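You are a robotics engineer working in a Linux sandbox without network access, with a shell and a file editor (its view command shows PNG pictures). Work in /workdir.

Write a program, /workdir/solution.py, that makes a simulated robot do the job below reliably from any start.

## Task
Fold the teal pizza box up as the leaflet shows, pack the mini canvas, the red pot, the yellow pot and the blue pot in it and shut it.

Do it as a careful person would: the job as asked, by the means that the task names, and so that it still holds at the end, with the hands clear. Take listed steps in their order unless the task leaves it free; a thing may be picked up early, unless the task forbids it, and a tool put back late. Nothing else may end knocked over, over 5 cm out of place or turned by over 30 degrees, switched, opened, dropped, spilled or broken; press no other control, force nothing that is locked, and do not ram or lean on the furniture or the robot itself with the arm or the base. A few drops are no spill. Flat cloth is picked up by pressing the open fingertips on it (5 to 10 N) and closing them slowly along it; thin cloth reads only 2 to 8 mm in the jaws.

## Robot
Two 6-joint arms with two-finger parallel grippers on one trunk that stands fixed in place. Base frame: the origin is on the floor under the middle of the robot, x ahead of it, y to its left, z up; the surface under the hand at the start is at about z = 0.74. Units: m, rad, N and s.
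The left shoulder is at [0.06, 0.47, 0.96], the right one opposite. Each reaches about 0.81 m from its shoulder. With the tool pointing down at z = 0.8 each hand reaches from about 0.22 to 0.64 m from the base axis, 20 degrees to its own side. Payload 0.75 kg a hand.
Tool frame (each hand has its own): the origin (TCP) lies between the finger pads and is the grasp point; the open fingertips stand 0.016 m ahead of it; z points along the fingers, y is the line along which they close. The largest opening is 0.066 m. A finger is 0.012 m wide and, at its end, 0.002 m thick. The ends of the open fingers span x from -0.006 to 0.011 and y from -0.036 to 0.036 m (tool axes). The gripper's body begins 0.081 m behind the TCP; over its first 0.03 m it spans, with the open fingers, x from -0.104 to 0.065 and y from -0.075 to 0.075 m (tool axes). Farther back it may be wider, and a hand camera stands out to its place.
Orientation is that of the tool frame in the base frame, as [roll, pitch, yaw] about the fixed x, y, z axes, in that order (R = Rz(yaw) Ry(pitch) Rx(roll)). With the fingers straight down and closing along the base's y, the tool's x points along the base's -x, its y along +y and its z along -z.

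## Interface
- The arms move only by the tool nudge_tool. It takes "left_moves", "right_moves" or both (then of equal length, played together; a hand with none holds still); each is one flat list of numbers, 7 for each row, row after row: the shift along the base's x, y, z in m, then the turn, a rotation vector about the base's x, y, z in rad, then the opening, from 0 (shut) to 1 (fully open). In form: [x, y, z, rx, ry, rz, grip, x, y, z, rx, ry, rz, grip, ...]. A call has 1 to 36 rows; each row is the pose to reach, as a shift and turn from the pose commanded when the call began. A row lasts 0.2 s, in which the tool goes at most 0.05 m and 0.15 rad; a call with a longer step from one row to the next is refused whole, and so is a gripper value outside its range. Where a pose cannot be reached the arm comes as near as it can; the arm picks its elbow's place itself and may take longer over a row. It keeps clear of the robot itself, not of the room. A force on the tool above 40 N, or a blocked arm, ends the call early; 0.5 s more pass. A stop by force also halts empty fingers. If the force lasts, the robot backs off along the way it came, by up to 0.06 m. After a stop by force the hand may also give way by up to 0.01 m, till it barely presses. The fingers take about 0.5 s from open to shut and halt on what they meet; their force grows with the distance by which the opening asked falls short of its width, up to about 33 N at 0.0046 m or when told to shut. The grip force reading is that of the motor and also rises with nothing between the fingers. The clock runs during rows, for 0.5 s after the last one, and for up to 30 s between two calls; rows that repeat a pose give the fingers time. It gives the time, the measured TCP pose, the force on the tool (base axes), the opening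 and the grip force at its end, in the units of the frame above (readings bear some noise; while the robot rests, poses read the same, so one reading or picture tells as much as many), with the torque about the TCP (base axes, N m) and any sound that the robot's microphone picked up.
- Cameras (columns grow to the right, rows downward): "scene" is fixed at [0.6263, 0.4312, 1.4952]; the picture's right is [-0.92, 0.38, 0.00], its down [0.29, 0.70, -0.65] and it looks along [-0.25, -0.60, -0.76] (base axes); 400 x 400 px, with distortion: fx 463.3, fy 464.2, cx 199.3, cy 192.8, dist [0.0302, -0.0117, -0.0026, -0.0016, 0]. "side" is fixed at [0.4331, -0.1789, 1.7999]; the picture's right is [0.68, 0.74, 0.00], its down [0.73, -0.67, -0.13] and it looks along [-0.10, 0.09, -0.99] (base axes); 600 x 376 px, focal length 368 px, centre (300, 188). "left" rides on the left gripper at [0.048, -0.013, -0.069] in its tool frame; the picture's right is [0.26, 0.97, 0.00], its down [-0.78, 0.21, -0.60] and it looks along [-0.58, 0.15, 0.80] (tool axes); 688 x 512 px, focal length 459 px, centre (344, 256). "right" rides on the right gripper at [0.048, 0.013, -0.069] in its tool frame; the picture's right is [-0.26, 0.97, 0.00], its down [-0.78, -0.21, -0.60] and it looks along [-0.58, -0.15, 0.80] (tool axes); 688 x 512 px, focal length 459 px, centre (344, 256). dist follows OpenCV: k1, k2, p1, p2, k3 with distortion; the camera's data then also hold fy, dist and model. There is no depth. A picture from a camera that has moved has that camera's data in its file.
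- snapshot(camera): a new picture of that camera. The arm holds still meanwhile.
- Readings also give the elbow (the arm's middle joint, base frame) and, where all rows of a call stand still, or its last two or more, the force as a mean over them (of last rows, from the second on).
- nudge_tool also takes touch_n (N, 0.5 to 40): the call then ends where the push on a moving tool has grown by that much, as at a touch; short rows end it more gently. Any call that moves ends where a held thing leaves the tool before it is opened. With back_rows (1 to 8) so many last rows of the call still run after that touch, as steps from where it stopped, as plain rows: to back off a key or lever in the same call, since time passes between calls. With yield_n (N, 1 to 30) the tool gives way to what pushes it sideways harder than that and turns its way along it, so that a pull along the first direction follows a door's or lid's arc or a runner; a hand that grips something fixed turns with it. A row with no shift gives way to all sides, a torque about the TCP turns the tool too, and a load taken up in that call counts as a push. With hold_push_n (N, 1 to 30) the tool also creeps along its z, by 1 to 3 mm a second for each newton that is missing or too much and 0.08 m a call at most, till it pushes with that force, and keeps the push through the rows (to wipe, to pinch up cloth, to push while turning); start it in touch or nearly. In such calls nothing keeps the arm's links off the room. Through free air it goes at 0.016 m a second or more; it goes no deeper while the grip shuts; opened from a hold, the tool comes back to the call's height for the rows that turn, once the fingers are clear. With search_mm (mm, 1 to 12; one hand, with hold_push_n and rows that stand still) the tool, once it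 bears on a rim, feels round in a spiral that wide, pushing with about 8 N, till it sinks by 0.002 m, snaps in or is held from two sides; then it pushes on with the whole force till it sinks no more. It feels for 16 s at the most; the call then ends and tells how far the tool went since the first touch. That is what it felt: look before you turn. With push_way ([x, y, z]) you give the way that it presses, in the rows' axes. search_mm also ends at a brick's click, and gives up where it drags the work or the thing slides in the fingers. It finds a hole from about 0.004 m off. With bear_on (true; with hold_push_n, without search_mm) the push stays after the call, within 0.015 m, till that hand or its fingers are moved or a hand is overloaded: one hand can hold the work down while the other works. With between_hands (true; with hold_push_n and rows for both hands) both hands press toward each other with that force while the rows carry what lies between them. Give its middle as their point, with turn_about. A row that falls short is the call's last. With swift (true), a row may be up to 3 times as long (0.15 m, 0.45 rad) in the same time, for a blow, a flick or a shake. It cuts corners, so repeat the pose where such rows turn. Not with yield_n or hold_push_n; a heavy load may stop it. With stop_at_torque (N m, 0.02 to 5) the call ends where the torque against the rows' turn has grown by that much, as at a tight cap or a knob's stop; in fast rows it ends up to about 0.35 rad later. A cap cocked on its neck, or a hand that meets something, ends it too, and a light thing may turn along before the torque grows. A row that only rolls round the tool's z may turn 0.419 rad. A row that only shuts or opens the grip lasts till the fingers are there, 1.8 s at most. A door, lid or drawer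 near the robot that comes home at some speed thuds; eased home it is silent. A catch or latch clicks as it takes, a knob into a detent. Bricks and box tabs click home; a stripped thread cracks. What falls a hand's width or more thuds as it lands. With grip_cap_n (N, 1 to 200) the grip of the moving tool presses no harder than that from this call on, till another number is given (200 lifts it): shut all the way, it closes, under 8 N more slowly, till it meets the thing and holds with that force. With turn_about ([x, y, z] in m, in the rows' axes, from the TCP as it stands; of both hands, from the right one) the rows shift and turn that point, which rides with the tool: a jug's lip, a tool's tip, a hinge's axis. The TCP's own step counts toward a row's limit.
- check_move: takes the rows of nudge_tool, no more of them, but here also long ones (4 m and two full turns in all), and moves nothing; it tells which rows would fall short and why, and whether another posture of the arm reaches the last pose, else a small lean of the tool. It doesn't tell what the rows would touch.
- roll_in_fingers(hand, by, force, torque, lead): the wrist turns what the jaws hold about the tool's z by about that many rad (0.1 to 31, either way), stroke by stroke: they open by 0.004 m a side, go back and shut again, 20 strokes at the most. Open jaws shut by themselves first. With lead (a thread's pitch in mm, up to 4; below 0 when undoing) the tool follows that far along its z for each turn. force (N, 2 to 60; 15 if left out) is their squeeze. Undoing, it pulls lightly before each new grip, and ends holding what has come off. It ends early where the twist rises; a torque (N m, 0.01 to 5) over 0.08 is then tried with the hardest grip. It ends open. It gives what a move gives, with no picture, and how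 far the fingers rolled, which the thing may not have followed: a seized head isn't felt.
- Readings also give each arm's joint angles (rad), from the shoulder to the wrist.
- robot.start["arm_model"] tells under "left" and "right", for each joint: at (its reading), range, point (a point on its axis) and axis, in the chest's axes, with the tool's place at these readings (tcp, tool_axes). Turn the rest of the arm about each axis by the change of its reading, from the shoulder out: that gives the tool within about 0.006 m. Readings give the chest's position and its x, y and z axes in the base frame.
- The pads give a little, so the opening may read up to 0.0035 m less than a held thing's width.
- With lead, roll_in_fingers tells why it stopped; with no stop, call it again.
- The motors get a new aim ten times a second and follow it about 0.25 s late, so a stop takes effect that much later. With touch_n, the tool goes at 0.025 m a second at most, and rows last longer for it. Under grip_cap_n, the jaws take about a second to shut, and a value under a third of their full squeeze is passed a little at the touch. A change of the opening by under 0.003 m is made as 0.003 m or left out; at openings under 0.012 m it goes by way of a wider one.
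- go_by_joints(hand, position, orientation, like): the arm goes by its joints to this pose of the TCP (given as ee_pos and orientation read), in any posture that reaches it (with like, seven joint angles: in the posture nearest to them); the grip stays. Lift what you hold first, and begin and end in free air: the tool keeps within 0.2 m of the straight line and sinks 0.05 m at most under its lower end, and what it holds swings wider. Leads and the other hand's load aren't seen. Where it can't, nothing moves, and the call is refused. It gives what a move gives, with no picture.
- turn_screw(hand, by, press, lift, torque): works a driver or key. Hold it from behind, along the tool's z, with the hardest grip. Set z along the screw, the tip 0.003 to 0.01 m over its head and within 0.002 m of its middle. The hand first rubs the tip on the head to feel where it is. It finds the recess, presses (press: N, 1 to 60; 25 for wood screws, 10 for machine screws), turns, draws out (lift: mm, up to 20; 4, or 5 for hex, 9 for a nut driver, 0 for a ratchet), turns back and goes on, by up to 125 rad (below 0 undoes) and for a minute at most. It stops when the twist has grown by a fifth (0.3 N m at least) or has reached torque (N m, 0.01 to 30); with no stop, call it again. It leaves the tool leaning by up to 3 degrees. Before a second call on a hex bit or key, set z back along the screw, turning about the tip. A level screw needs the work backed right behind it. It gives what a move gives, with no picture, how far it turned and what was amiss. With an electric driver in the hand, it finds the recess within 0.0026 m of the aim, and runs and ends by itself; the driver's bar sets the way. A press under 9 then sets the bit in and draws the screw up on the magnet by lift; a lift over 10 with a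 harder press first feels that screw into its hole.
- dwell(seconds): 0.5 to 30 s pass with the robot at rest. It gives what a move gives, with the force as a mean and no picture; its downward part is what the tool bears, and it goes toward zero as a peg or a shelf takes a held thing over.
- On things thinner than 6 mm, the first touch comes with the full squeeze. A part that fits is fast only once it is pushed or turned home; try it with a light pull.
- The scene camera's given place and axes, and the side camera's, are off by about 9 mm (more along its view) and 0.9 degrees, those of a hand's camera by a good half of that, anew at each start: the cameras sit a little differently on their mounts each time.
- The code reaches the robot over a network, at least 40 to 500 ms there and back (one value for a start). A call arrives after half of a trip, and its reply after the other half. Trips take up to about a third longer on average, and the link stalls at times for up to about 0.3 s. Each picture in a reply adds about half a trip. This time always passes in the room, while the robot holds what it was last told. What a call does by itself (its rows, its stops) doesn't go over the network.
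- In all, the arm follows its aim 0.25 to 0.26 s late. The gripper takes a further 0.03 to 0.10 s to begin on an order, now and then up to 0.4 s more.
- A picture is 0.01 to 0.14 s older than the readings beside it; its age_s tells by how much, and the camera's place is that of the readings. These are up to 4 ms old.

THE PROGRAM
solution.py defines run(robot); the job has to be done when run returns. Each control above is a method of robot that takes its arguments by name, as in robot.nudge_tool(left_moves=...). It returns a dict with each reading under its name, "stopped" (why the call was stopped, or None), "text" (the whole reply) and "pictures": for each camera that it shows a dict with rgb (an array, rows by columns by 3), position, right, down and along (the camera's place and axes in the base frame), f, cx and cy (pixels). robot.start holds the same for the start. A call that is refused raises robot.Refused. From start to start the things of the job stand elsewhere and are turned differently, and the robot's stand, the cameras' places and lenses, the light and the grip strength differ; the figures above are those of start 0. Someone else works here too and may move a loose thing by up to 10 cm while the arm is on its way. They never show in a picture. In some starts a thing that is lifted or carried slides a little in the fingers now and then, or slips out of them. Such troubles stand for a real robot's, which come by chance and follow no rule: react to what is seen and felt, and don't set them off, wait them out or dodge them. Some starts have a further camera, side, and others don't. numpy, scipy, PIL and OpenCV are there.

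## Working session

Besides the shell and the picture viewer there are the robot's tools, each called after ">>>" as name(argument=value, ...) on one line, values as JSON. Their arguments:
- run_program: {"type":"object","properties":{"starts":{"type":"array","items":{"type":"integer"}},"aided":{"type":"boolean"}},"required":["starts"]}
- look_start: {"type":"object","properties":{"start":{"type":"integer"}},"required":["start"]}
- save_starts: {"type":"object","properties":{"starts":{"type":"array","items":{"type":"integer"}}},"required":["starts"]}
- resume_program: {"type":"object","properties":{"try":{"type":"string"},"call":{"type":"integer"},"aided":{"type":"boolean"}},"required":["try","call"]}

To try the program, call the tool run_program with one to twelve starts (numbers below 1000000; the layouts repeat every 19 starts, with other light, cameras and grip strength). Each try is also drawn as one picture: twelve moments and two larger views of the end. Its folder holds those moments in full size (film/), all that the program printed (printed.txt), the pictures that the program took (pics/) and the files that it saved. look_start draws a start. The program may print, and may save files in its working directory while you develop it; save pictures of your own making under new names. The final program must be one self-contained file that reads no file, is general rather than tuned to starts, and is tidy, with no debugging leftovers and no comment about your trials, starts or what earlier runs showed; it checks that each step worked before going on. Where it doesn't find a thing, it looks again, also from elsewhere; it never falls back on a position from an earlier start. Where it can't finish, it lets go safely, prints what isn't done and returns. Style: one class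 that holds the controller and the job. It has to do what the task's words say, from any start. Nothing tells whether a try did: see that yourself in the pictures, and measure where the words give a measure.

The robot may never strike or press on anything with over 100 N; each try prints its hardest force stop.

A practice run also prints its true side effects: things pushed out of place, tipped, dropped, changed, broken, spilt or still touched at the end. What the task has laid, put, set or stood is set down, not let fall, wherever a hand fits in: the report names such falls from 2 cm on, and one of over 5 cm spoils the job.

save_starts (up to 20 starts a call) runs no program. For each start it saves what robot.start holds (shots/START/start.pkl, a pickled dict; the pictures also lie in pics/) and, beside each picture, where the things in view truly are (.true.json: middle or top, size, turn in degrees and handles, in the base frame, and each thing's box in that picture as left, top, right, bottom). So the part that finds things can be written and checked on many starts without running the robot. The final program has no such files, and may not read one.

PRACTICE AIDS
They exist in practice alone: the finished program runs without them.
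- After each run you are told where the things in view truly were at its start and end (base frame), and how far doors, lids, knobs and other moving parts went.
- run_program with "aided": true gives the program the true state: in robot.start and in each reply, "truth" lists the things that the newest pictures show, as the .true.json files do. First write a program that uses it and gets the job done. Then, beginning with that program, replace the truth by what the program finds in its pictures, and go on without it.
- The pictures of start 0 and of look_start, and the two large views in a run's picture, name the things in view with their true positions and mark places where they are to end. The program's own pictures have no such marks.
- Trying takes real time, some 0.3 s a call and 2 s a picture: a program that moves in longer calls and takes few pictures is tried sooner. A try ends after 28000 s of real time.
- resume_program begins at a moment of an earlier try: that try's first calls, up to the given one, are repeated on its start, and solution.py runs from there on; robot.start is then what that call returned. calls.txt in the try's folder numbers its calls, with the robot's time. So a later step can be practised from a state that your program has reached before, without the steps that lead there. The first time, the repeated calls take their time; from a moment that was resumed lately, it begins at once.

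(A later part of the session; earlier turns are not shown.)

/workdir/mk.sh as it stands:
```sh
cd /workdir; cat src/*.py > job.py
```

```bash
cd /workdir && cat src/a_head.py src/b_ctrl.py
```

```text
"""Fold a pizza box from its flat blank, pack a canvas and three pots in it and shut it.

Lengths are in mm, forces in N and angles in degrees; only the arms' joint angles are in rad.
Poses are 4 x 4 matrices. The box frame lies under the middle of the base panel, with y toward
the lid. The tip frame has the tool's axes and lies midway between the ends of the fingers.

One Kalman filter holds the errors of the arms and cameras, the pose of the box and the angles
of its creases. Every picture updates it by fitting the edges of a jointed model of the blank.
"""
import re
from collections import namedtuple
from contextlib import suppress
from functools import partial
from itertools import cycle, islice
from types import SimpleNamespace

import cv2
import numpy as np
from scipy.spatial.distance import cdist
from scipy.spatial.transform import Rotation

X, Y, Z = np.eye(3)
TABLE = 740.0


# ------------------------------------------------------------------------------- geometry

def shift(vector):
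    """Translation by a vector, or by each of an array of vectors."""
    vector = np.asarray(vector, float)
    pose = np.tile(np.eye(4), vector.shape[:-1] + (1, 1))
    pose[..., :3, 3] = vector
    return pose


def spin(axis, angle=1.0):
    """Rotation about an axis by an angle, or by a rotation vector; takes arrays too."""
    vector = np.asarray(angle, float)[..., None] * axis
    pose = shift(np.zeros(vector.shape))
    turns = Rotation.from_rotvec(vector.reshape(-1, 3), degrees=True)
    pose[..., :3, :3] = turns.as_matrix().reshape(vector.shape + (3,))
    return pose


def rigid(six):
    """Pose from a shift and a rotation vector."""
    return shift(six[..., :3]) @ spin(six[..., 3:])


def about(point, axis, angle):
    """Rotation about a line through a point."""
    return shift(point) @ spin(axis, angle) @ shift(-np.asarray(point, float))


def carry(pose, points):
    """Points moved by a pose. An array of poses gives one set of points for each."""
    moved = np.asarray(points, float) @ np.swapaxes(pose[..., :3, :3], -1, -2)
    return moved + (pose[:3, 3] if pose.ndim == 2 else pose[..., None, :3, 3])


def difference(start, end):
    """Shift and rotation vector that lead from one pose to another, in the outer axes."""
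    turn = Rotation.from_matrix(end[:3, :3] @ start[:3, :3].T).as_rotvec(degrees=True)
    return end[:3, 3] - start[:3, 3], turn


def between(start, end, part):
    """The pose so far along the straight way from one pose to another."""
    offset, turn = difference(start, end)
    return shift(start[:3, 3] + offset * part) @ spin(turn, part) @ shift(-start[:3, 3]) @ start


def sin(angle):
    return np.sin(np.radians(angle))


def cos(angle):
    return np.cos(np.radians(angle))


def heading(angle):
    """Level unit vector that points this way."""
    return np.array([cos(angle), sin(angle), 0.0])


def bearing(vector):
    """The way a vector points, seen from above."""
    return np.degrees(np.arctan2(vector[1], vector[0]))


def wrap(angle):
    return (angle + 180) % 360 - 180


def length(vectors):
    return np.linalg.norm(vectors, axis=-1)


def inside(polygon, point, margin=0.0):
    """Whether a point, seen from above, lies so far inside a polygon."""
    return cv2.pointPolygonTest(np.float32(polygon), (float(point[0]), float(point[1])), True) >= margin


def laid(place):
    """Pose on the table from x, y and a turn; takes an array of places too."""
    place = np.asarray(place, float)
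    return shift(place * (1, 1, 0) + TABLE * Z) @ spin(Z, place[..., 2])


def gap(points, others):
    """Least distance between two sets of points, seen from above."""
    return cdist(np.atleast_2d(points)[:, :2], others[:, :2]).min()


def tool(look, lean=0.0, behind=0.0):
    """Fingers down, the camera looking along `look`, the wrist leaning toward `behind`."""
    return spin(np.cross(Z, heading(behind)), lean) @ spin(Z, look) @ spin(Y, 180)


def jaws(point, pointing, closing):
    """Pose of the tips at a point, from the way the fingers point and the line they close along."""
    pose = shift(point)
    pose[:3, :3] = np.c_[np.cross(closing, pointing), closing, pointing]
    return pose


# ------------------------------------------------------------------------------- the robot

SIDE = {'left': -1, 'right': 1}
OTHER = {'left': 'right', 'right': 'left'}
SHOULDER = {hand: np.array([60.0, -470.0 * side, 960.0]) for hand, side in SIDE.items()}
UPPER_ARM, ELBOW_BEND, FOREARM, WRIST_TO_TCP = 305.8, 0.1956, 300.1, 199.8
JOINT_LOW = np.array([-3.05, -1.81, 0.25, -3.05, 0.05, -3.05])
JOINT_HIGH = np.array([3.05, 1.22, 3.10, 3.05, 2.19, 3.05])
JOINT_STIFFNESS = np.array([43, 265, 227, 10, 37, 10]) * 1000.0
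OPEN = 66.0
TIP = shift((4.0, 0.0, 14.7))
CAMERA_MOUNT = {
    hand: np.array([[-0.2556 * side, -0.7757, -0.5768, 48.0],
                    [0.9668, -0.2050 * side, -0.1527 * side, 12.6 * side],
                    [0.0, -0.5968, 0.8024, -70.0],
                    [0.0, 0.0, 0.0, 1.0]]) for hand, side in SIDE.items()}
# Outline of one finger as its camera sees it, in the tip frame, y counted outward from its pad.
FINGER = np.array([(14.5, 19.5, -45), (4.8, 0.8, 0), (4.8, 0.3, 0), (-4.8, 0.3, 0), (-13.1, 0.3, -45)])

# Top and front of the beam that carries the arms and overhangs the table.
BEAM = [np.vstack([np.linspace((195, -600, 835), (195, 600, 835), 40),
                   np.linspace((x, 600, z), (x, -600, z), 40)]) for x, z in ((-200, 835), (195, 785))]
SIGHT = 28.0  # how far ahead of the fingers' line the camera sees past their ends
REST = {hand: np.array([310.0, -270.0 * side, 970.0]) for hand, side in SIDE.items()}
# Where the tips may hover: in front of the robot's beam and short of the back of the table.
AIRSPACE = [(260, 450), (540, 450), (540, -220), (350, -420), (260, -420)]

# A waypoint: pose of the tip frame, opening (None keeps it) and the wrench to exert there.
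Aim = namedtuple('Aim', 'pose opening wrench', defaults=(None, np.zeros(6)))


def arm_frames(hand, joints):
    """The frames of the six joints and of the TCP; takes an array of postures too."""
    side, q = SIDE[hand], np.moveaxis(np.degrees(joints), -1, 0)
    bend = np.degrees(ELBOW_BEND)
    frames = [shift(SHOULDER[hand]) @ spin(Z, side * q[0])]
    for link in (spin(Y, q[1] + bend), shift(UPPER_ARM * Z) @ spin(Y, q[2] - bend),
                 shift(FOREARM * Z) @ spin(Z, side * q[3]), spin(Y, q[4]), spin(Z, side * q[5]),
                 shift(WRIST_TO_TCP * Z)):
        frames.append(frames[-1] @ link)
    return frames


def arm_joints(hand, tcp):
    """The elbow-up posture for a pose of the TCP, or None if it lies too far away."""
    side = SIDE[hand]
    wrist = tcp[:3, 3] - WRIST_TO_TCP * tcp[:3, 2] - SHOULDER[hand]
    fold = (wrist @ wrist - UPPER_ARM ** 2 - FOREARM ** 2) / (2 * UPPER_ARM * FOREARM)
    if fold > 1:
        return None
    swing, elbow = np.arctan2(wrist[1], wrist[0]), np.arccos(fold)
    upper = (np.arctan2(length(wrist[:2]), wrist[2])
             - np.arctan2(FOREARM * np.sin(elbow), UPPER_ARM + FOREARM * fold))
    rest = (spin(Z, np.degrees(swing)) @ spin(Y, np.degrees(upper + elbow))).T @ tcp
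    return np.array([side * swing, upper - ELBOW_BEND, elbow + ELBOW_BEND,
                     side * np.arctan2(rest[1, 2], rest[0, 2]), np.arccos(min(rest[2, 2], 1)),
                     side * np.arctan2(rest[2, 1], -rest[2, 0])])


def joint_lag(hand, joints, wrench=np.zeros(6)):
    """How far the joints trail their command under gravity and a wrench on the TCP,
    and how much further friction holds them back."""
    frames = arm_frames(hand, joints)
    axes = np.array([frame[:3, k] for frame, k in zip(frames, (2, 1, 1, 2, 1, 2))])
    axes *= np.array([SIDE[hand], 1, 1, SIDE[hand], 1, SIDE[hand]])[:, None]
    origins = np.array([frame[:3, 3] for frame in frames[:6]])
    shoulder, elbow, wrist = origins[1:4]

    def torque(point, force):
        return (np.cross(point - origins, force) * axes).sum(1)

    weight = (torque(0.3 * shoulder + 0.7 * elbow, -7.8 * Z) * (np.arange(6) <= 1)
              + torque((elbow + wrist) / 2, -6.9 * Z) * (np.arange(6) <= 2)
              + torque(wrist + 80 * frames[5][:3, 2], -7.8 * Z)) / 1000
    sag = (np.array([0, 3.9, 0, 0, 0.5, 0]) + np.array([0, 2.3, 2.9, 14, 17, 0]) * weight) / 1000
    give = (torque(frames[6][:3, 3], wrench[:3]) + axes @ wrench[3:]) / JOINT_STIFFNESS
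    friction = np.array([5, 3.5 + 1.1 * abs(weight[1]), 7.5, 2.5, 2.3, 4.6]) / 1000
    return give - sag, friction


def within_hand(points, opening, margin):
    """Which of these points of the tip frame lie within a margin of the fingers or the gripper."""
    x, y, depth = np.moveaxis(points * (1, 1, -1), -1, 0)
    fingers = (depth > -margin) & (abs(x) < 6 + depth / 4 + margin) & (abs(y) < opening / 2 + 0.42 * depth + margin)
    body = (depth > 95 - margin) & (abs(x + 23) < 85 + margin) & (abs(y) < 75 + margin)
    return (fingers & (depth < 95) | body) & (depth < 260)


def finger_outline(opening, side):
    """Corners of one finger's outline in the tip frame."""
    return (FINGER + Y * opening / 2) * (1, side, 1)


# ------------------------------------------------------------------------------- the blank

# A panel turns about the line through `hinge`, lifting the edge that lies `outward` of it.
Panel = namedtuple('Panel', 'parent hinge outward outline')
HALF_CARD = 1.4
SIDE_HINGE, EAR_HINGE, END_HINGE, WALL, ROOF, WING_HINGE, LID = 86.5, 88.3, 91.5, 51.3, 6.9, 82.0, 173.1


def blank_panels():
    """The panels of the flat blank in the box frame, each after the one it hangs on."""
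    def both(half):
        return half + [(-x, y) for x, y in reversed(half)]

    panels = {
        'base': Panel(None, None, None, both([(86.5, -91.5), (86.5, 91.5)])),
        'front wall': Panel('base', -91.5 * Y, -Y, both([(87.8, -142.5), (87.8, -91.5)])),
        'wall top': Panel('front wall', -142.5 * Y, -Y, both([(83.5, -149.4), (83.5, -142.5)])),
        'inner wall': Panel('wall top', -149.4 * Y, -Y, both(
            [(30, -199), (31, -201.7), (63, -201.7), (64, -199), (81, -199), (83.4, -149.4)])),
        'back wall': Panel('base', 91.5 * Y, Y, both([(86.5, 91.5), (86.5, 142.8)])),
        'lid': Panel('back wall', 142.8 * Y, Y, both([(82.3, 142.8), (82.3, 315.9)])),
        'flap': Panel('lid', 315.9 * Y, Y, both([(77.5, 315.9), (65.5, 358)]))}
    side = [(86.5, -88.3), (137.8, -88.3), (137.8, 88.3), (86.5, 88.3)]
    ear = [(89.5, 88.3), (136, 88.3), (136, 127.5), (126, 148), (89.5, 148)]
    wing = [(82.3, 150.5), (90, 152), (100, 158.5), (108, 168), (125, 198.5), (125, 293), (82.3, 312)]
    for name, x in (('left', -1), ('right', 1)):
        panels[f'{name} side'] = Panel('base', SIDE_HINGE * x * X, x * X, np.multiply(side, (x, 1)))
        panels[f'{name} wing'] = Panel('lid', WING_HINGE * x * X, x * X, np.multiply(wing, (x, 1)))
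        for end, y in (('front', -1), ('back', 1)):
            panels[f'{name} {end} ear'] = Panel(f'{name} side', EAR_HINGE * y * Y, y * Y,
                                                np.multiply(ear, (x, y)))
    return panels


PANELS = blank_panels()
SLOTS = [np.multiply([(29, -86.5), (65.7, -86.5), (65.7, -82), (29, -82)], (x, 1)) for x in (-1, 1)]
CHART_CORNER, CHART_SCALE = np.array([-150, -215]), 4


def blank_chart():
    """Raster of the flat blank that holds each panel's number, and -1 where there is no card."""
    chart = np.full((590 * CHART_SCALE, 300 * CHART_SCALE), -1, np.int16)
    shapes = [(k, panel.outline) for k, panel in enumerate(PANELS.values())]
    for number, outline in shapes + [(-1, slot) for slot in SLOTS]:
        cv2.fillPoly(chart, [np.int32(np.round((outline - CHART_CORNER) * CHART_SCALE))], number)
    return chart


CHART = blank_chart()


def panel_at(points):
    """Number of the panel at points of the flat blank."""
    cells = np.clip((points[..., :2] - CHART_CORNER) * CHART_SCALE + 0.5, 0, np.flip(CHART.shape) - 1)
    return CHART[cells[..., 1].astype(int), cells[..., 0].astype(int)]


def blank_edges(spacing):
    """Points along all edges of the panels, with their outward normals and panel numbers."""
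    rings = [(k, np.array(panel.outline, float), 1) for k, panel in enumerate(PANELS.values())]
    rows = []
    for number, ring, sense in rings + [(0, slot, -1) for slot in SLOTS]:
        sense *= np.sign(cv2.contourArea(np.float32(ring), oriented=True))
        for start, end in zip(ring, np.roll(ring, -1, 0)):
            count = round(length(end - start) / spacing)
            normal = sense * np.cross([*(end - start), 0], Z) / length(end - start)
            rows += [(*(start + (end - start) * (k + 0.5) / count), 0, *normal, number)
                     for k in range(count)]
    rows = np.array(rows)
    points, normals = rows[:, :3], rows[:, 3:6]
    return SimpleNamespace(points=points, normals=normals, panel=rows[:, 6].astype(int),
                           cut=panel_at(points + normals) < 0)


def blank_dots(spacing):
    """An even grid of points on the flat blank, with their panel numbers."""
    x, y = np.mgrid[-135:136:spacing, -195:356:spacing].reshape(2, -1)
    points = np.c_[x, y, 0 * x].astype(float)
    points = points[panel_at(points) >= 0]
    return SimpleNamespace(points=points, panel=panel_at(points))


def blank_rings(spacing):
    """Each panel's outline with corners added, so that it can be drawn from close by."""
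    rings = []
    for panel in PANELS.values():
        ring = np.c_[panel.outline, np.zeros(len(panel.outline))]
        rings.append(np.vstack([np.linspace(start, end, int(length(end - start) / spacing) + 1, False)
                                for start, end in zip(ring, np.roll(ring, -1, 0))]))
    return rings


EDGES, DOTS, RINGS = blank_edges(4), blank_dots(15), blank_rings(40)

# Layout of the filter's state. A hand has six joint offsets, a shift of its shoulder and the
# error of its camera's mount; a fixed camera has the error of its pose. JITTER is the part of
# the error that belongs to one picture alone. BOX holds x, y, z, two tilts and the turn.
ERRORS = {'left': slice(0, 15), 'right': slice(15, 30), 'scene': slice(30, 36), 'side': slice(36, 42)}
JITTER, BOX, PLACE, LEVEL = slice(42, 48), slice(48, 54), [48, 49, 53], slice(50, 53)
CREASE = {name: 54 + k for k, name in enumerate(list(PANELS)[1:])}
STATE_SIZE = 54 + len(CREASE)


def box_pose(states):
    box = states[..., BOX]
    return shift(box[..., :3]) @ spin(Z, box[..., 5]) @ spin(X, box[..., 3]) @ spin(Y, box[..., 4])


def panel_poses(states):
    """For each panel, the pose that takes its middle plane from the flat blank into the room."""
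    poses = {'base': box_pose(states) @ shift(HALF_CARD * Z)}
    for name, index in CREASE.items():
        panel = PANELS[name]
        poses[name] = poses[panel.parent] @ about(panel.hinge, np.cross(panel.outward, Z),
                                                  states[..., index])
    return np.stack(list(poses.values()), -3)
< truncated lines 336-428 >
... / 2, 0, 1)
    tints = (tints * (1 - sun) + sun * (-0.24, 0.25)) * (1 - rim) + rim * (-0.15, 0.12)
    return np.float32(tints), np.float32(beyond[..., 0] < 6)


def spot_canvas(top, usable):
    """Find the painting and its turn in a top view with 1 mm to the pixel."""
    red, green, blue = np.moveaxis(cv2.GaussianBlur(top, (0, 0), 1), -1, 0)
    tints = np.stack([(blue - green) / (blue + green + 8), (red - green) / (red + green + 8)], -1)
    tints = cv2.copyMakeBorder(tints, 50, 50, 50, 50, cv2.BORDER_REPLICATE)
    low, size, turns = np.zeros(2, int), usable.shape, np.arange(0, 360, 12)
    for scale in (2, 1):
        rows, columns = (slice(start, start + span + 100, scale) for start, span in zip(low, size))
        scores = []
        for turn in turns:
            pattern, mask = canvas_pattern(turn, scale)
            score = cv2.matchTemplate(tints[rows, columns], pattern, cv2.TM_CCOEFF_NORMED, mask=mask)
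            here = usable[rows, columns][:score.shape[0], :score.shape[1]]
            scores.append(np.where(abs(score) <= 1, score, 0) * here)
        best, *cell = np.unravel_index(np.argmax(scores), np.shape(scores))
        peak, turn = low + np.array(cell) * scale, turns[best]
        low, size, turns = np.maximum(peak - 4, 0), (9, 9), turn + np.arange(-12, 13, 2)
    return np.max(scores) / 0.72, peak, turn


# ------------------------------------------------------------------------------- the workplace

# Places of the box (x, y, turn) at which both arms can do each part of the job.
FOR_SIDES, FOR_FRONT, FOR_LID, FOR_PACKING = (400, -70, 168), (370, -30, 180), (390, -10, 165), (410, 20, 165)
# Between these places the lid swings past the robot's pillar without touching it.
DETOUR = (395, -240, 25), (395, -240, 92)
# The part of the room that is table however the robot stands to it.
SURELY_TABLE = [(285, -430), (285, -12), (595, 250), (680, 165), (680, -120), (400, -430)]
# The part of it in which a hand that presses on the blank keeps off the leaflet.
PRESSABLE = [(285, -420), (285, -12), (500, 165), (570, 165), (570, -230), (390, -420)]
# Views that cover the table: the hand, the point it looks at and the way it looks.
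OUTLOOKS = [('left', 480, 300, -100), ('left', 310, 300, -70), ('left', 520, -20, -60), ('left', 500, 290, 0),
            ('left', 640, 150, -10), ('left', 400, 380, 20), ('left', 400, 60, -70), ('left', 250, 340, -130),
            ('right', 550, -70, 10), ('left', 520, 130, -20), ('right', 400, -180, -30)]
# Points on the small panels, where a fingertip can steer the flat blank.
HANDLES = np.array([(side * x, y, 0.0) for side in (-1, 1) for x, y in (
    (45, -175), (112, -118), (112, -60), (112, 0), (112, 60), (112, 118), (35, 117), (103, 240), (40, 336))])

FRONT_EDGE = -93 * Y
FLAP_GRIP = jaws(328 * Y, -Y, Z)
BACK_OFF, OVER_WALL = 80.0, 62.0
# Where in the box each thing goes, clear of the walls by the width of a finger.
BERTHS = {'mini canvas': (27, 30), 'red pot': (-36, 36), 'yellow pot': (-34, -38), 'blue pot': (34, -42)}


class Setback(Exception):
    """A move or a step did not go as planned; it may be tried again."""


class PizzaBoxJob:
    """The controller of the two arms, their eyes and the job."""

    def __init__(self, robot):
        self.robot = robot
        self.reading = robot.start
        self.sounds = ''
        self.mean = np.zeros(STATE_SIZE)
        self.cov = np.zeros((STATE_SIZE, STATE_SIZE))
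        for camera, place in ERRORS.items():
            arm = [0.03] * 6 + [3] * 3 + [5] * 3 + [0.5] * 3
            self.assume(place, 0, arm if camera in SIDE else [9, 9, 16, 0.9, 0.9, 0.9])
        self.frame = np.eye(4)
        self.arms = {hand: SimpleNamespace(opening=OPEN, busy=False, unload=None, sighted=False, backdrop=-1.0)
                     for hand in SIDE}
        for hand in SIDE:
            self.lose_track(hand)
        self.places, self.first_places, self.outlooks = {}, [], cycle(OUTLOOKS)
        self.suspicions = []

    # --------------------------------------------------------------------------- controller

    def call(self, control, **arguments):
        """Use one of the robot's controls and keep its readings and sounds."""
        try:
            reply = getattr(self.robot, control)(**arguments)
        except self.robot.Refused as refusal:
            raise Setback(f'{control} was refused: {refusal}') from None
        if 'left_ee_pos' in reply:
            self.reading = reply
        self.sounds += ' '.join(re.findall(r'heard:.*', reply['text']))
        return reply

    def joints(self, hand):
        return np.delete(self.reading[f'{hand}_joint angles'], 2)

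    def width(self, hand):
        return self.reading[f'{hand}_opening'] * 1000

    def squeeze(self, hand):
        return self.reading[f'{hand}_finger_force']

    def tcp(self, hand, joints, states):
        """Where the TCP truly is at these joint readings."""
        errors = states[..., ERRORS[hand]]
        return shift(errors[..., 6:9]) @ arm_frames(hand, joints + errors[..., :6])[-1]

    def tip(self, hand):
        """Where the tip frame is now."""
        return self.tcp(hand, self.joints(hand), self.mean) @ TIP

    def goal(self, hand):
        """Where the tip frame was last sent."""
        return self.tcp(hand, self.arms[hand].joints, self.mean) @ TIP

    def posture(self, hand, pose, margin=0.0):
        """The joint readings that bring the tip frame to a pose, or None."""
        errors = self.mean[ERRORS[hand]]
        joints = arm_joints(hand, shift(-errors[6:9]) @ pose @ np.linalg.inv(TIP))
        if joints is None:
            return None
        joints = joints - errors[:6]
        inside = (joints > JOINT_LOW + margin).all() and (joints < JOINT_HIGH - margin).all()
        return joints if inside else None

    def reaches(self, hand, *poses):
        return all(self.posture(hand, pose, 0.04) is not None for pose in poses)

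    def need_posture(self, hand, pose):
        joints = self.posture(hand, pose)
        if joints is None:
            raise Setback(f'the {hand} hand does not reach {pose[:3, 3].round()}')
        return joints

    def lose_track(self, hand):
        """Carry on from the readings: at the start and after a stop the command isn't known."""
        arm = self.arms[hand]
        arm.joints = self.joints(hand)
        arm.sent = arm_frames(hand, arm.joints + joint_lag(hand, arm.joints)[0])[-1]
        arm.sense, arm.bias, arm.wrench = np.zeros((3, 6))
        arm.adrift = True

    def anchor(self, hand):
        """In free air, set the command outright so that it is known again."""
        arm = self.arms[hand]
        tcp = arm_frames(hand, arm.joints + joint_lag(hand, arm.joints)[0])[-1]
        self.call('go_by_joints', hand=hand, position=(tcp[:3, 3] / 1000).tolist(),
                  orientation=Rotation.from_matrix(tcp[:3, :3]).as_euler('xyz').tolist(),
                  like=np.insert(arm.joints, 2, 0).tolist())
        arm.sent, arm.adrift = tcp, False
        arm.sense, arm.bias = np.zeros((2, 6))

    def command(self, hand, joints, opening, wrench):
        """The row that takes the soft joints to these readings, against friction and load."""
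        arm = self.arms[hand]
        travel = joints - arm.joints
        sense = np.clip(arm.sense + travel / 0.001, -1, 1)
        arm.bias = arm.bias * np.exp(-abs(travel) / 0.05) * (sense * arm.sense > 0)
        arm.joints, arm.sense, arm.opening, arm.wrench = joints, sense, opening, wrench
        lag, friction = joint_lag(hand, joints, wrench)
        return arm_frames(hand, joints + lag + friction * sense + arm.bias)[-1], opening

    def send(self, rows, loaded=False, **options):
        """Play rows of (TCP command, opening). Only a loaded hand minds a slip from its grip."""
        count = len(next(iter(rows.values())))
        done = restarts = 0
        while done < count:
            batch, ends = self.batch({hand: rows[hand][done:] for hand in rows})
            moves = {}
            for hand, part in batch.items():
                steps = [(*difference(self.arms[hand].sent, pose), opening) for pose, opening in part]
                moves[f'{hand}_moves'] = np.ravel(
                    [(*offset / 1000, *np.radians(turn), np.clip(opening / OPEN, 0, 1))
                     for offset, turn, opening in steps]).tolist()
            stopped = self.call('nudge_tool', **moves, **options)['stopped']
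            if not stopped:
                for hand, part in batch.items():
                    self.arms[hand].sent = part[-1][0]
                done += ends[-1]
            elif 'held thing' in stopped and not loaded and restarts < 8:
                for hand in rows:
                    now = self.joints(hand)
                    self.arms[hand].sent = arm_frames(hand, now + joint_lag(hand, now)[0])[-1]
                    self.arms[hand].adrift = True
                row = re.search(r'row (\d+)', stopped)
                done += max(ends[min(int(row.group(1)), len(ends)) - 1] - 1, 0) if row else 0
                restarts += 1
            else:
                for hand in rows:
                    self.lose_track(hand)
                raise Setback(stopped)

    def batch(self, rows):
        """As many of the rows as go in one call, long steps split; and how many each completes."""
        batch, ends = {hand: [] for hand in rows}, []
        last = {hand: self.arms[hand].sent for hand in rows}
        for done, row in enumerate(zip(*rows.values())):
            steps = [difference(last[hand], pose) for hand, (pose, _) in zip(rows, row)]
            parts = int(max(max(length(offset) / 48, length(turn) / 8.4) for offset, turn in steps)) + 1
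            for hand, (pose, opening) in zip(rows, row):
                batch[hand] += [(between(last[hand], pose, k / parts), opening) for k in range(1, parts + 1)]
                last[hand] = pose
            ends += [done] * (parts - 1) + [done + 1]
            if len(ends) >= 36:
                break
        return {hand: part[:36] for hand, part in batch.items()}, ends[:36]

    def move_both(self, ways, step=25, turn=6, wait=0, **options):
        """Take hands through their aims together, along straight lines, so far in each row."""
        tracks = {hand: [] for hand in ways}
        last = {hand: Aim(self.goal(hand), self.arms[hand].opening, self.arms[hand].wrench) for hand in ways}
        for aims in zip(*ways.values()):
            aims = {hand: aim if aim.opening is not None else aim._replace(opening=last[hand].opening)
                    for hand, aim in zip(ways, aims)}
            count = 1
            for hand, aim in aims.items():
                offset, twist = difference(last[hand].pose, aim.pose)
                count = max(count, length(offset) / step, length(twist) / turn,
                            abs(aim.opening - last[hand].opening) / 23,
                            length(aim.wrench[:3] - last[hand].wrench[:3]) / 3)
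            count = int(np.ceil(count - 1e-6))
            for hand, aim in aims.items():
                start = last[hand]
                for part in np.arange(1, count + 1) / count:
                    tracks[hand].append((self.need_posture(hand, between(start.pose, aim.pose, part)),
                                         start.opening + (aim.opening - start.opening) * part,
                                         start.wrench + (aim.wrench - start.wrench) * part))
            last = aims
        self.send({hand: [self.command(hand, *point) for point in track + track[-1:] * wait]
                   for hand, track in tracks.items()}, **options)

    def move(self, hand, *aims, **options):
        self.move_both({hand: aims}, **options)

    def glide(self, hand, aim):
        """Go to an aim through free air, turning each joint evenly; over the box if it is in the way."""
        arm = self.arms[hand]
        if arm.adrift:
            self.anchor(hand)
        opening = arm.opening if aim.opening is None else aim.opening
        ends = self.goal(hand), aim.pose
        box, tracks = self.box_points(), []
        for height in (0, 130, 200, 270, 340):
            lifted = [self.posture(hand, shift((TABLE + height - pose[2, 3]) * Z) @ pose)
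                      for pose in ends if pose[2, 3] < TABLE + height]
            stops = [arm.joints, *(joints for joints in lifted if joints is not None), self.need_posture(hand, aim.pose)]
            track = np.vstack([np.linspace(start, end, int(abs(end - start).max() / 0.1) + 2)[1:]
                               for start, end in zip(stops, stops[1:])])
            seen = carry(np.linalg.inv(self.tcp(hand, track, self.mean) @ TIP), box)
            tracks.append((within_hand(seen, OPEN, 18).sum(), track))
        track = min(tracks, key=lambda option: option[0])[1]
        self.send({hand: [self.command(hand, joints, opening, aim.wrench) for joints in track]})

    def settle(self, *hands):
        """Make up what the joints still lack to their goal."""
        rows = {}
        for hand in hands:
            arm = self.arms[hand]
            if length(difference(self.tip(hand), self.goal(hand))[0]) > 1.2:
                lack = arm.joints - self.joints(hand)
                far, behind = abs(lack) > 0.0015, lack * arm.sense > 0.9 * abs(lack)
                arm.bias = np.where(far, np.where(behind, arm.bias + lack, 0), arm.bias)
                arm.sense = np.where(far, np.sign(lack), arm.sense)
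                rows[hand] = [self.command(hand, arm.joints, arm.opening, arm.wrench)]
        if rows:
            self.send(rows)

    def rise(self, hand, height, opening=None, **options):
        """Ease off and go straight up, till the tips are at least so high over the table."""
        pose = self.goal(hand)
        self.move(hand, Aim(shift(4 * Z) @ pose, opening),
                  Aim(shift(max(TABLE + height - pose[2, 3], 4) * Z) @ pose), **options)

    def pause(self, seconds):
        self.call('dwell', seconds=seconds)

    def at(self, point, turn, opening=None, force=(0, 0, 0), torque=(0, 0, 0)):
        """An aim that is given in the working frame."""
        axes = self.frame[:3, :3]
        return Aim(self.frame @ shift(point) @ turn, opening, np.r_[axes @ force, axes @ torque])

    def finger_at(self, point, turn, toward, opening, grip=None, **load):
        """An aim that puts the end of one finger, the one lying that way, on a point."""
        offset = np.sign(turn[:3, 1] @ toward) * turn[:3, 1] * opening / 2
        return self.at(point - offset, turn, opening if grip is None else grip, **load)

    def leaning(self, hand, points, look, limit=40):
        """The most upright turn of the tool with which the tips reach all these points, or None."""
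        behind = bearing(SHOULDER[hand] - np.mean(points, 0))
        for lean in range(0, limit + 1, 5):
            turn = tool(look, lean, behind)
            if self.reaches(hand, *(shift(points) @ turn)):
                return turn
        return None
```

```bash
cd /workdir && sh mk.sh; cat src/f_fold.py
```

```text
    # --------------------------------------------------------------------------- folding

    def inspect(self, *sights):
        """Look at the box from these sights (hand, x, y, look, height) and work in its frame."""
        views = [self.peer(hand, self.in_room(x, y, 20), self.box_place()[2] + look, height)
                 for hand, x, y, look, height in sights]
        self.track_box(*views)
        self.frame = box_pose(self.mean)
        return views

    def hold(self, hand, x, y, turn):
        """Keep the box in place under the open fingertips."""
        height = 3.5 + 4.8 * abs(turn[2, 0])
        self.glide(hand, self.at((x, y, 100), turn, OPEN))
        self.move(hand, self.at((x, y, 12), turn))
        self.settle(hand)
        self.move(hand, self.at((x, y, height + 1), turn, force=-2 * Z),
                  self.at((x, y, height), turn, force=-20 * Z), step=6)
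        self.arms[hand].busy = True

    def release(self, hand):
        self.arms[hand].busy = False
        self.rise(hand, 110)

    def clamp(self, hand, aim, name, thickness, force):
        """Shut the jaws on a panel and make sure that it is between them."""
        self.move(hand, aim._replace(opening=0), wait=4, grip_cap_n=force)
        if not 0.9 < self.width(hand) < thickness + 3:
            raise Setback(f'the {name} is not in the jaws')

    def lift_side(self, name):
        """Work a flat side up: one fingertip stays on the base while the other lifts its edge.

        The edge slips off a fingertip at a steep roll, but the crease keeps a little of every
        lift, so that each grip is deeper than the last, until the jaws can shut on the side.
        """
        hand, outward = 'right', PANELS[name].outward
        inner = outward * (SIDE_HINGE - 7) + Y * (55 - 15 * outward[0])
        level, wide = 9.0, 65.0

        def aim(roll, span, grip=None, push=20, height=4.5, yaw=0):
            turn = spin(Z, yaw) @ tool(-90, roll, bearing(-outward))
            lever = 14 * turn[:3, 2] - np.sign(turn[:3, 1] @ outward) * turn[:3, 1] * span / 2
            torque = np.clip((roll - level - 1.5) / 4, 0, 1) * np.cross(lever, -push * Z)
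            return self.finger_at(inner + height * Z, turn, -outward, span, grip and max(grip, 0),
                                  force=-push * Z, torque=torque)

        def arc(start, end, *spans, **load):
            return [aim(roll, *spans, **load) for roll in np.linspace(start, end, int(abs(end - start) / 5) + 2)[1:]]

        def tipping():
            return self.reading[f'{hand}_torque'] @ self.frame[:3, :3] @ np.cross(Z, outward)

        roll = -1.5
        self.make_room(hand, carry(self.frame, inner))
        self.glide(hand, aim(roll, wide, push=0, height=80))
        self.move(hand, aim(roll, wide, push=0, height=12))
        self.settle(hand)
        self.move(hand, aim(roll, wide, push=2, height=5), aim(roll, wide), step=6)
        while tipping() < 0 and roll < 4:
            roll += 1.5
            self.move(hand, aim(roll, wide))
        while tipping() > -0.15 and roll > -9:
            roll -= 0.7
            self.move(hand, aim(roll, wide))
        level, lifts, risen = roll + 0.4, 0, max(self.angle(name), 0)
        for _ in range(16):
            roll, span = level + 1.2 * (risen > 3), 8.5 + WALL * cos(risen)
            self.move(hand, aim(roll, wide), aim(roll, span, span - 9), wait=2, grip_cap_n=10 if risen < 15 else 15)
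            for _ in range(3):
                if self.squeeze(hand) <= 6:
                    self.move(hand, aim(roll, self.width(hand) - 3, self.width(hand) - 9), wait=2)
            span = self.width(hand)
            inset = span - WALL * cos(risen)
            if lifts and risen < 12 and inset < 3:
                self.move(hand, aim(roll, span, wide), aim(roll, wide), aim(roll, wide, push=0, height=8))
                inner = inner - outward * (6 - inset)
                self.move(hand, aim(roll, wide, push=0, height=8), aim(roll, wide, push=2, height=5), aim(roll, wide))
                continue
            gain = 3 if risen > 24 else 0
            while gain > 2.5 and span >= 8:
                self.move(hand, aim(roll, span - 1, span - 9, yaw=7), aim(roll, span - 3, span - 12, yaw=-7),
                          aim(roll, span - 4, span - 12), turn=8)
                gain, span = span - self.width(hand), self.width(hand)
            if span < 8:
                break
            top = (9, 12, 14, 18, 26, 46)[min(lifts, 5)]
            parts = np.linspace(0, 1, top // 5 + 2)[1:]
            spans = span - 7 * (1 - cos(top)) * parts ** 2
            self.move(hand, *(aim(roll + top * part, now, now - 9) for part, now in zip(parts, spans)), turn=4.6)
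            if self.squeeze(hand) > 3 or (risen > 24 and self.width(hand) < span - 12):
                rest, span = max(risen, 0.57 * (risen + 1.1 * top - 12)), self.width(hand)
                back, risen, lifts = roll + rest - risen + 2.5, rest, lifts + 1
                self.move(hand, *arc(roll + top, back, span, span - 9),
                          *(aim(back, now, push=12) for now in np.linspace(span, wide, 4)[1:]),
                          *arc(back, level + 1, wide))
            else:
                risen, lifts = max(risen - 2, 0), max(lifts - 1, 0)
                self.move(hand, *[aim(roll + top, span, wide, push=12)] * 2,
                          *arc(roll + top, roll + 8, span, wide, push=12),
                          aim(roll + 8, wide), *arc(roll + 8, level + 1, wide))
        else:
            self.expect({name: risen}, 10)
            raise Setback(f'the {name} does not come up')
        level, inner = -5, outward * (SIDE_HINGE - HALF_CARD) + inner * Y
        self.move(hand, *arc(1, 46, 3, 0, push=6))
        self.move(hand, *arc(46, 0, 3, 0, push=4))
        self.move(hand, aim(0, 45, push=0, height=9))
        self.rise(hand, 90)
        self.expect({name: 62}, 8)

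    def set_side(self, name):
        """Push a raised side far over with one finger, so that it springs back to upright."""
        hand, outward = 'right', PANELS[name].outward

        def aim(angle, push=0, room=0):
            along, normal = outward * cos(angle) + Z * sin(angle), Z * cos(angle) - outward * sin(angle)
            point = (outward * (SIDE_HINGE + (WALL - 38) * max(cos(angle), 0)) + 30 * Y + HALF_CARD * Z
                     + 38 * along - (2 + room) * normal)
            return self.finger_at(point, tool(-90), outward, OPEN, force=push * normal)

        start = aim(np.clip(self.angle(name) - 7, 45, 70), room=8)
        self.glide(hand, start._replace(pose=shift(70 * Z) @ start.pose))
        self.move(hand, start)
        self.settle(hand)
        self.move(hand, *(aim(angle, np.interp(angle, (65, 110, 136, 152), (0, 3, 3, 7)))
                          for angle in np.linspace(65, 152, 8)), step=15, wait=2)
        self.pause(9)
        self.move(hand, *(aim(angle, np.interp(angle, (85, 125), (0, 3))) for angle in (135, 118, 101, 85)),
                  aim(70, room=5), step=20)
        self.rise(hand, 100)
        self.expect({name: 87}, 6)
        self.expect({name.replace('side', end): -11 for end in ('front ear', 'back ear')}, 3)

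    def fold_sides(self):
        sides = ('left side', 'right side')
        for name in sides:
            if self.angle(name) < 45:
                self.slide_blank()
                x = PANELS[name].outward[0] * 90
                self.inspect(('right', x, 40, -135, 150), ('right', x, -30, -90, 90))
                self.lift_side(name)
                self.disturb(4, 2)
        self.inspect(('right', 0, 0, -90, 170), ('left', 0, -60, 120, 170))
        if min(map(self.angle, sides)) < 40:
            raise Setback('a side has not come up')
        self.park('right')
        self.hold('left', 0, -172, tool(90, 25, 270))
        for name in sides:
            if self.angle(name) < 82:
                self.set_side(name)
        self.release('left')
        self.disturb(3, 1)
        self.inspect(('right', 0, 0, -90, 170), ('left', 0, -60, 120, 170))
        if min(map(self.angle, sides)) < 80:
            raise Setback('a side does not stay upright')

    def on_panel(self, name, grip, angles):
        """Where a pose on a panel of the flat blank gets to, with some creases at other angles."""
        state = self.mean.copy()
        for crease, angle in angles.items():
            state[CREASE[crease]] = angle
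        return panel_poses(state)[list(PANELS).index(name)] @ grip

    def fold_ear(self, hand, name):
        """Clamp an ear from above and swing it far round, so that it springs back to square."""
        side = PANELS[name].parent
        x, y = PANELS[side].outward[0], PANELS[name].outward[1]

        def aim(angle, opening, lift=0):
            pointing = -x * X * cos(lean) + y * Y * sin(lean)
            grip = jaws((x * (SIDE_HINGE + 32), y * (EAR_HINGE + 42), 0), pointing, y * Z)
            return Aim(shift(lift * Z) @ self.on_panel(name, grip, {side: 90, name: angle}), opening)

        for lean in (0, 4, 8, 12):
            if self.reaches(hand, *(aim(angle, 0).pose for angle in range(0, 151, 25))):
                break
        start = self.angle(name)
        self.glide(hand, aim(start, 50, 70))
        self.move(hand, aim(start, 50))
        self.settle(hand)
        self.clamp(hand, aim(start, 0), name, 3, 12)
        self.move(hand, *(aim(angle, 0) for angle in np.linspace(start, 150, 16)), turn=8)
        self.pause(7)
        held = self.width(hand) > 0.9
        self.move(hand, *(aim(angle, 0) for angle in np.linspace(150, 90, 7)), turn=8)
        self.move(hand, aim(90, 30), wait=1)
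        self.rise(hand, 100)
        self.expect({name: 88 if held else 50}, 4 if held else 25)
        if not held:
            raise Setback(f'the {name} has slipped from the jaws')

    def side_grip(self, opening, tilt=0, lift=0, push=0):
        """The aim at which the right hand holds the blank by its near side, tipped up so far."""
        tipped = about(-SIDE_HINGE * X, -Y, tilt) @ shift((SIDE_HINGE, 30, 18 + lift)) @ tool(90)
        return self.at(np.zeros(3), tipped, opening, force=-push * Z)

    def grab_side(self):
        self.park('left')
        self.glide('right', self.side_grip(45, lift=85))
        self.move('right', self.side_grip(45))
        self.settle('right')
        self.clamp('right', self.side_grip(0), 'right side', 3, 25)
        self.arms['right'].busy, self.arms['right'].unload = True, self.side_grip(0)

    def drop_side(self):
        self.move('right', self.side_grip(0), self.side_grip(30), wait=1)
        self.arms['right'].unload = None
        self.release('right')

    def fold_front_ears(self):
        for _ in range(3):
            lack = self.box_place() - FOR_FRONT
            if length(lack[:2]) > 10 or abs(wrap(lack[2])) > 3:
                self.grab_side()
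                self.frame, self.arms['right'].unload = laid(FOR_FRONT), None
                self.move('right', self.side_grip(0), step=10, turn=2)
                self.settle('right')
                self.mean[PLACE] = FOR_FRONT
                self.disturb(5, 3)
                self.drop_side()
            self.inspect(('right', 0, 60, -120, 140), ('left', -50, -100, 150, 150), ('left', 40, -100, 90, 110))
            if length((self.box_place() - FOR_FRONT)[:2]) < 12 and abs(wrap(self.box_place()[2] - FOR_FRONT[2])) < 4:
                break
        self.park('left')
        self.hold('right', 0, 120, tool(-90, 30, 90))
        for name in ('right front ear', 'left front ear'):
            if self.angle(name) < 78:
                self.fold_ear('left', name)
        self.release('right')
        self.disturb(3, 1)

    def raise_front_wall(self):
        """Tip the blank by a side, slide a finger under its front and push the wall upright."""
        def finger(reach, angle, lean):
            point = (60, -END_HINGE - reach * cos(angle), HALF_CARD + reach * sin(angle))
            return self.finger_at(point, tool(180, lean, 270), -Y, OPEN)

        self.grab_side()
        self.glide('left', finger(170, 30, 58))
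        self.move('left', finger(135, 11.5, 58))
        self.settle('left')
        self.move('right', self.side_grip(0, 9), self.side_grip(0, 18))
        self.move('left', finger(92, 17, 58), grip_cap_n=200)
        self.move('right', self.side_grip(0, 9), self.side_grip(0), self.side_grip(0, push=18))
        self.expect({'front wall': 48}, 6)
        self.suspicions = [{'front wall': 10}]
        self.move('left', *(finger(*way) for way in ((75, 30, 58), (60, 45, 58), (48, 65, 52), (44, 85, 48), (44, 93, 45))),
                  step=12)
        self.pause(4)
        self.move('left', *(finger(*way) for way in ((44, 80, 48), (48, 55, 52), (60, 35, 58), (130, 25, 58))))
        self.drop_side()
        self.expect({'wall top': 1, 'inner wall': 1}, 2)
        self.disturb(5, 3)

    def curl_front_wall(self):
        """Push the wall top and the inner wall over with one finger, the other backing the wall.

        The finger keeps sliding toward the creases, so that the tabs stay clear of the floor.
        """
        def aim(y, height, lean, opening, push=0, press=0):
            return self.finger_at((0, y, height), tool(180, lean, 270), Y, opening, force=(0, push, -press))

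        self.glide('left', aim(-215, 105, 50, 40))
        self.move('left', aim(-195, 58, 50, 40))
        self.suspicions = [{'front wall': 50, 'wall top': top, 'inner wall': inner}
                           for top, inner in ((10, 5), (50, 55))]
        self.expect({'front wall': 90, 'wall top': 75, 'inner wall': 100}, 3)
        for way in ((-150, 72, 50, 50), (-110, 84, 52, 66, 1), (-72, 86, 48, 66, 2.5, 2), (-52, 74, 32, 64, 1.5, 4),
                    (-44, 54, 16, 60, 0, 4.5), (-52, 34, 5, 46, 0, 4), (-63, 27, 0, 32, 0, 2), (-74, 26, 0, 20)):
            self.move('left', aim(*way), step=12, grip_cap_n=200)

    def latch_front_wall(self):
        """Draw the doubled wall down between the jaws and press on its top till the tabs click."""
        def aim(y, height, opening, push=0):
            return self.at((0, y, height), tool(180), opening, force=-push * Z)

        self.sounds = ''
        for _ in range(3):
            for force in (14, 22, 200):
                self.move('left', aim(-87.5, 24, 0), wait=3, grip_cap_n=force)
                if self.width('left') < 12:
                    break
            if not 6 < self.width('left') < 16:
                raise Setback('the front wall is not in the jaws')
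            self.move('left', aim(-87.5, 20, 0, 10), aim(-87.5, 14, 0, 18), aim(-87.5, 10, 0, 18),
                      step=4, wait=2, grip_cap_n=14)
            if self.width('left') < 9.6:
                break
            self.move('left', aim(-87.5, 14, 0), aim(-87.5, 14, 20), aim(-87.5, 24, 20))
        self.move('left', aim(-87.5, 12, 0), aim(-87.5, 12, 30), wait=2)
        self.move('left', aim(-87.5, 75, 30))
        self.release('right')
        self.move('right', self.at((0, 170, 110), tool(-90, 30, 90)))
        self.move('left', aim(-85.5, 75, 0), aim(-85.5, 62, 0), wait=1)
        self.settle('left')
        self.move('left', aim(-85.5, 54, 0, 3), aim(-85.5, 54, 0, 20), step=4, wait=3)
        self.move('left', aim(-85.5, 56, 0), aim(-85.5, 100, 0))
        self.disturb(3, 1)
        if 'click' not in self.sounds:
            raise Setback('the tabs have not clicked')
        self.suspicions = []
        self.expect({'front wall': 89.5, 'wall top': 82, 'inner wall': 97}, 1)

    def fold_front_wall(self):
        self.inspect(('right', 40, 0, -120, 140), ('left', 20, -120, 140, 150))
        if self.angle('front wall') < 30:
            self.raise_front_wall()
            self.inspect(('right', 0, 0, -120, 160), ('left', 0, -120, 150, 150))
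        if self.angle('front wall') < 30:
            raise Setback('the front wall has not come up')
        self.park('left')
        self.hold('right', 0, 55, tool(-90, 30, 90))
        if self.angle('front wall') < 80:
            self.curl_front_wall()
        else:
            self.glide('left', self.front_grip(50, lift=75))
            self.move('left', self.front_grip(50))
        self.latch_front_wall()

    def front_grip(self, opening, push=0, lift=0):
        """The aim at which the left hand holds the box by its front wall."""
        return self.at((0, -88, 22 + lift), tool(180), opening, force=-push * Z)

    def grab_front(self):
        self.glide('left', self.front_grip(40, lift=75))
        self.move('left', self.front_grip(40))
        self.settle('left')
        self.clamp('left', self.front_grip(0), 'front wall', 9, 22)
        self.arms['left'].busy = True
        self.carry_box(self.box_place())

    def tipped(self):
        """How far the left hand has tipped the box up."""
        return np.degrees(np.arcsin(self.frame[2, 1]))

    def lead_box(self, level, tilt):
        """Take it that the left hand brings the box to a level pose, tipped up over its front edge."""
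        frame = level @ about(FRONT_EDGE, X, tilt)
        pose = frame @ np.linalg.inv(self.frame) @ box_pose(self.mean)
        self.frame = frame
        self.mean[BOX] = *pose[:3, 3], np.degrees(np.arcsin(pose[2, 1])), 0, bearing(pose[:3, 0]) % 360
        self.assume(LEVEL, self.mean[LEVEL] if tilt else (TABLE, 0, 0), (4, 2.5, 1) if tilt else (0.3, 0.1, 0.1))
        self.arms['left'].unload = Aim(level @ np.linalg.inv(frame) @ self.front_grip(0).pose)
        return self.front_grip(0, 8)

    def carry_box(self, place, tilt=0):
        """Slide the box to a place by its front wall and tip it up so far."""
        tipped = self.tipped()
        start = self.frame @ about(FRONT_EDGE, X, -tipped)
        aims = [self.lead_box(between(start, laid(place), part), tipped + part * (tilt - tipped))
                for part in (0.25, 0.5, 0.75, 1)]
        self.move('left', *(Aim(aim.pose) for aim in aims), aims[-1], step=12, turn=4)
        self.disturb(2, 1 + length(difference(start, laid(place))[0]) / 25)
        if self.width('left') < 5:
            raise Setback('the front wall has slipped from the jaws')

    def drop_front(self):
        self.move('left', self.front_grip(0), self.front_grip(28), wait=1)
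        self.arms['left'].unload = None
        self.release('left')

    def fold_back_ears(self):
        self.inspect(('right', 0, 90, -120, 150), ('left', 0, -80, 130, 130))
        self.grab_front()
        for name in ('right back ear', 'left back ear'):
            if self.angle(name) < 78:
                self.fold_ear('right', name)

    def watch_lid(self):
        """Look at the lid from above, while the left hand holds the box."""
        self.park('right')
        target = self.on_panel('lid', shift(250 * Y), {})[:3, 3]
        self.track_box(self.view('scene'), self.peer('right', target, self.box_place()[2] - 150, 170))

    def take_panel(self, name, grip):
        """Bring the right jaws over a panel's edge and shut them on it."""
        aim = Aim(self.on_panel(name, grip, {}), OPEN)
        self.glide('right', aim._replace(pose=aim.pose @ shift(-BACK_OFF * Z)))
        self.move('right', aim)
        self.settle('right')
        self.clamp('right', aim, name, 3, 25)

    def swing(self, name, grip, crease, top, rest):
        """With a panel in the right jaws, turn a crease far over, let it take a set and let go."""
        def arc(start, end):
            angles = np.linspace(start, end, int(abs(end - start) / 8) + 2)
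            return [Aim(self.on_panel(name, grip, {crease: angle})) for angle in angles]

        self.move('right', *arc(self.angle(crease), top), turn=8)
        self.pause(7)
        held = self.width('right') > 0.9
        self.move('right', *arc(top, rest), turn=8)
        self.move('right', Aim(self.goal('right'), 34), wait=1)
        self.move('right', Aim(self.goal('right') @ shift(-BACK_OFF * Z)))
        self.expect({crease: rest}, 5 if held else 25)
        if not held:
            raise Setback(f'the {name} has slipped from the jaws')

    def take_box(self):
        if not self.arms['left'].busy:
            self.inspect(('right', 0, 90, -120, 170), ('left', 0, -80, 130, 130))
            self.grab_front()

    def raise_lid(self):
        """Tip the box up to get hold of the flap, and swing the back wall and the lid upright."""
        self.take_box()
        self.carry_box(FOR_LID)
        self.carry_box(FOR_LID, np.clip(34 - self.angle('back wall'), 0, 34))
        self.expect({'back wall': self.angle('back wall') - 2, 'lid': -1}, 2)
        self.watch_lid()
        self.take_panel('flap', FLAP_GRIP)
        ways, tipped, angle = {'left': [], 'right': []}, self.tipped(), self.angle('back wall')
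        for part in np.linspace(0, 1, 7)[1:]:
            ways['left'].append(self.lead_box(laid(FOR_LID), tipped * (1 - part)))
            self.mean[CREASE['back wall']] = angle + (50 - angle) * part
            ways['right'].append(Aim(self.on_panel('flap', FLAP_GRIP, {})))
        self.move_both(ways, step=15, turn=4)
        self.swing('flap', FLAP_GRIP, 'back wall', 100, 38)
        self.expect({'lid': 0, 'flap': 0}, 4)
        self.watch_lid()
        if self.angle('back wall') + self.angle('lid') < 20:
            raise Setback('the lid does not stay up')

    def fold_wings(self):
        """Clamp each wing slantwise from the lid's free end, so that the hand can swing it far over."""
        self.take_box()
        self.carry_box(FOR_LID, np.clip(53 - self.angle('back wall') - self.angle('lid'), 0, 30))
        self.watch_lid()
        for name, x in (('right wing', 1), ('left wing', -1)):
            if self.angle(name) < 82:
                grip = jaws((x * (WING_HINGE + 24), 271, 0), -heading(90 - 32 * x), -x * Z)
                self.take_panel(name, grip)
                self.swing(name, grip, name, 152, 88)
                self.expect({'flap': -19}, 8)

    def fold_flap(self):
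        self.take_box()
        self.carry_box(FOR_LID)
        self.watch_lid()
        self.take_panel('flap', FLAP_GRIP)
        self.swing('flap', FLAP_GRIP, 'flap', 120, 70)
```

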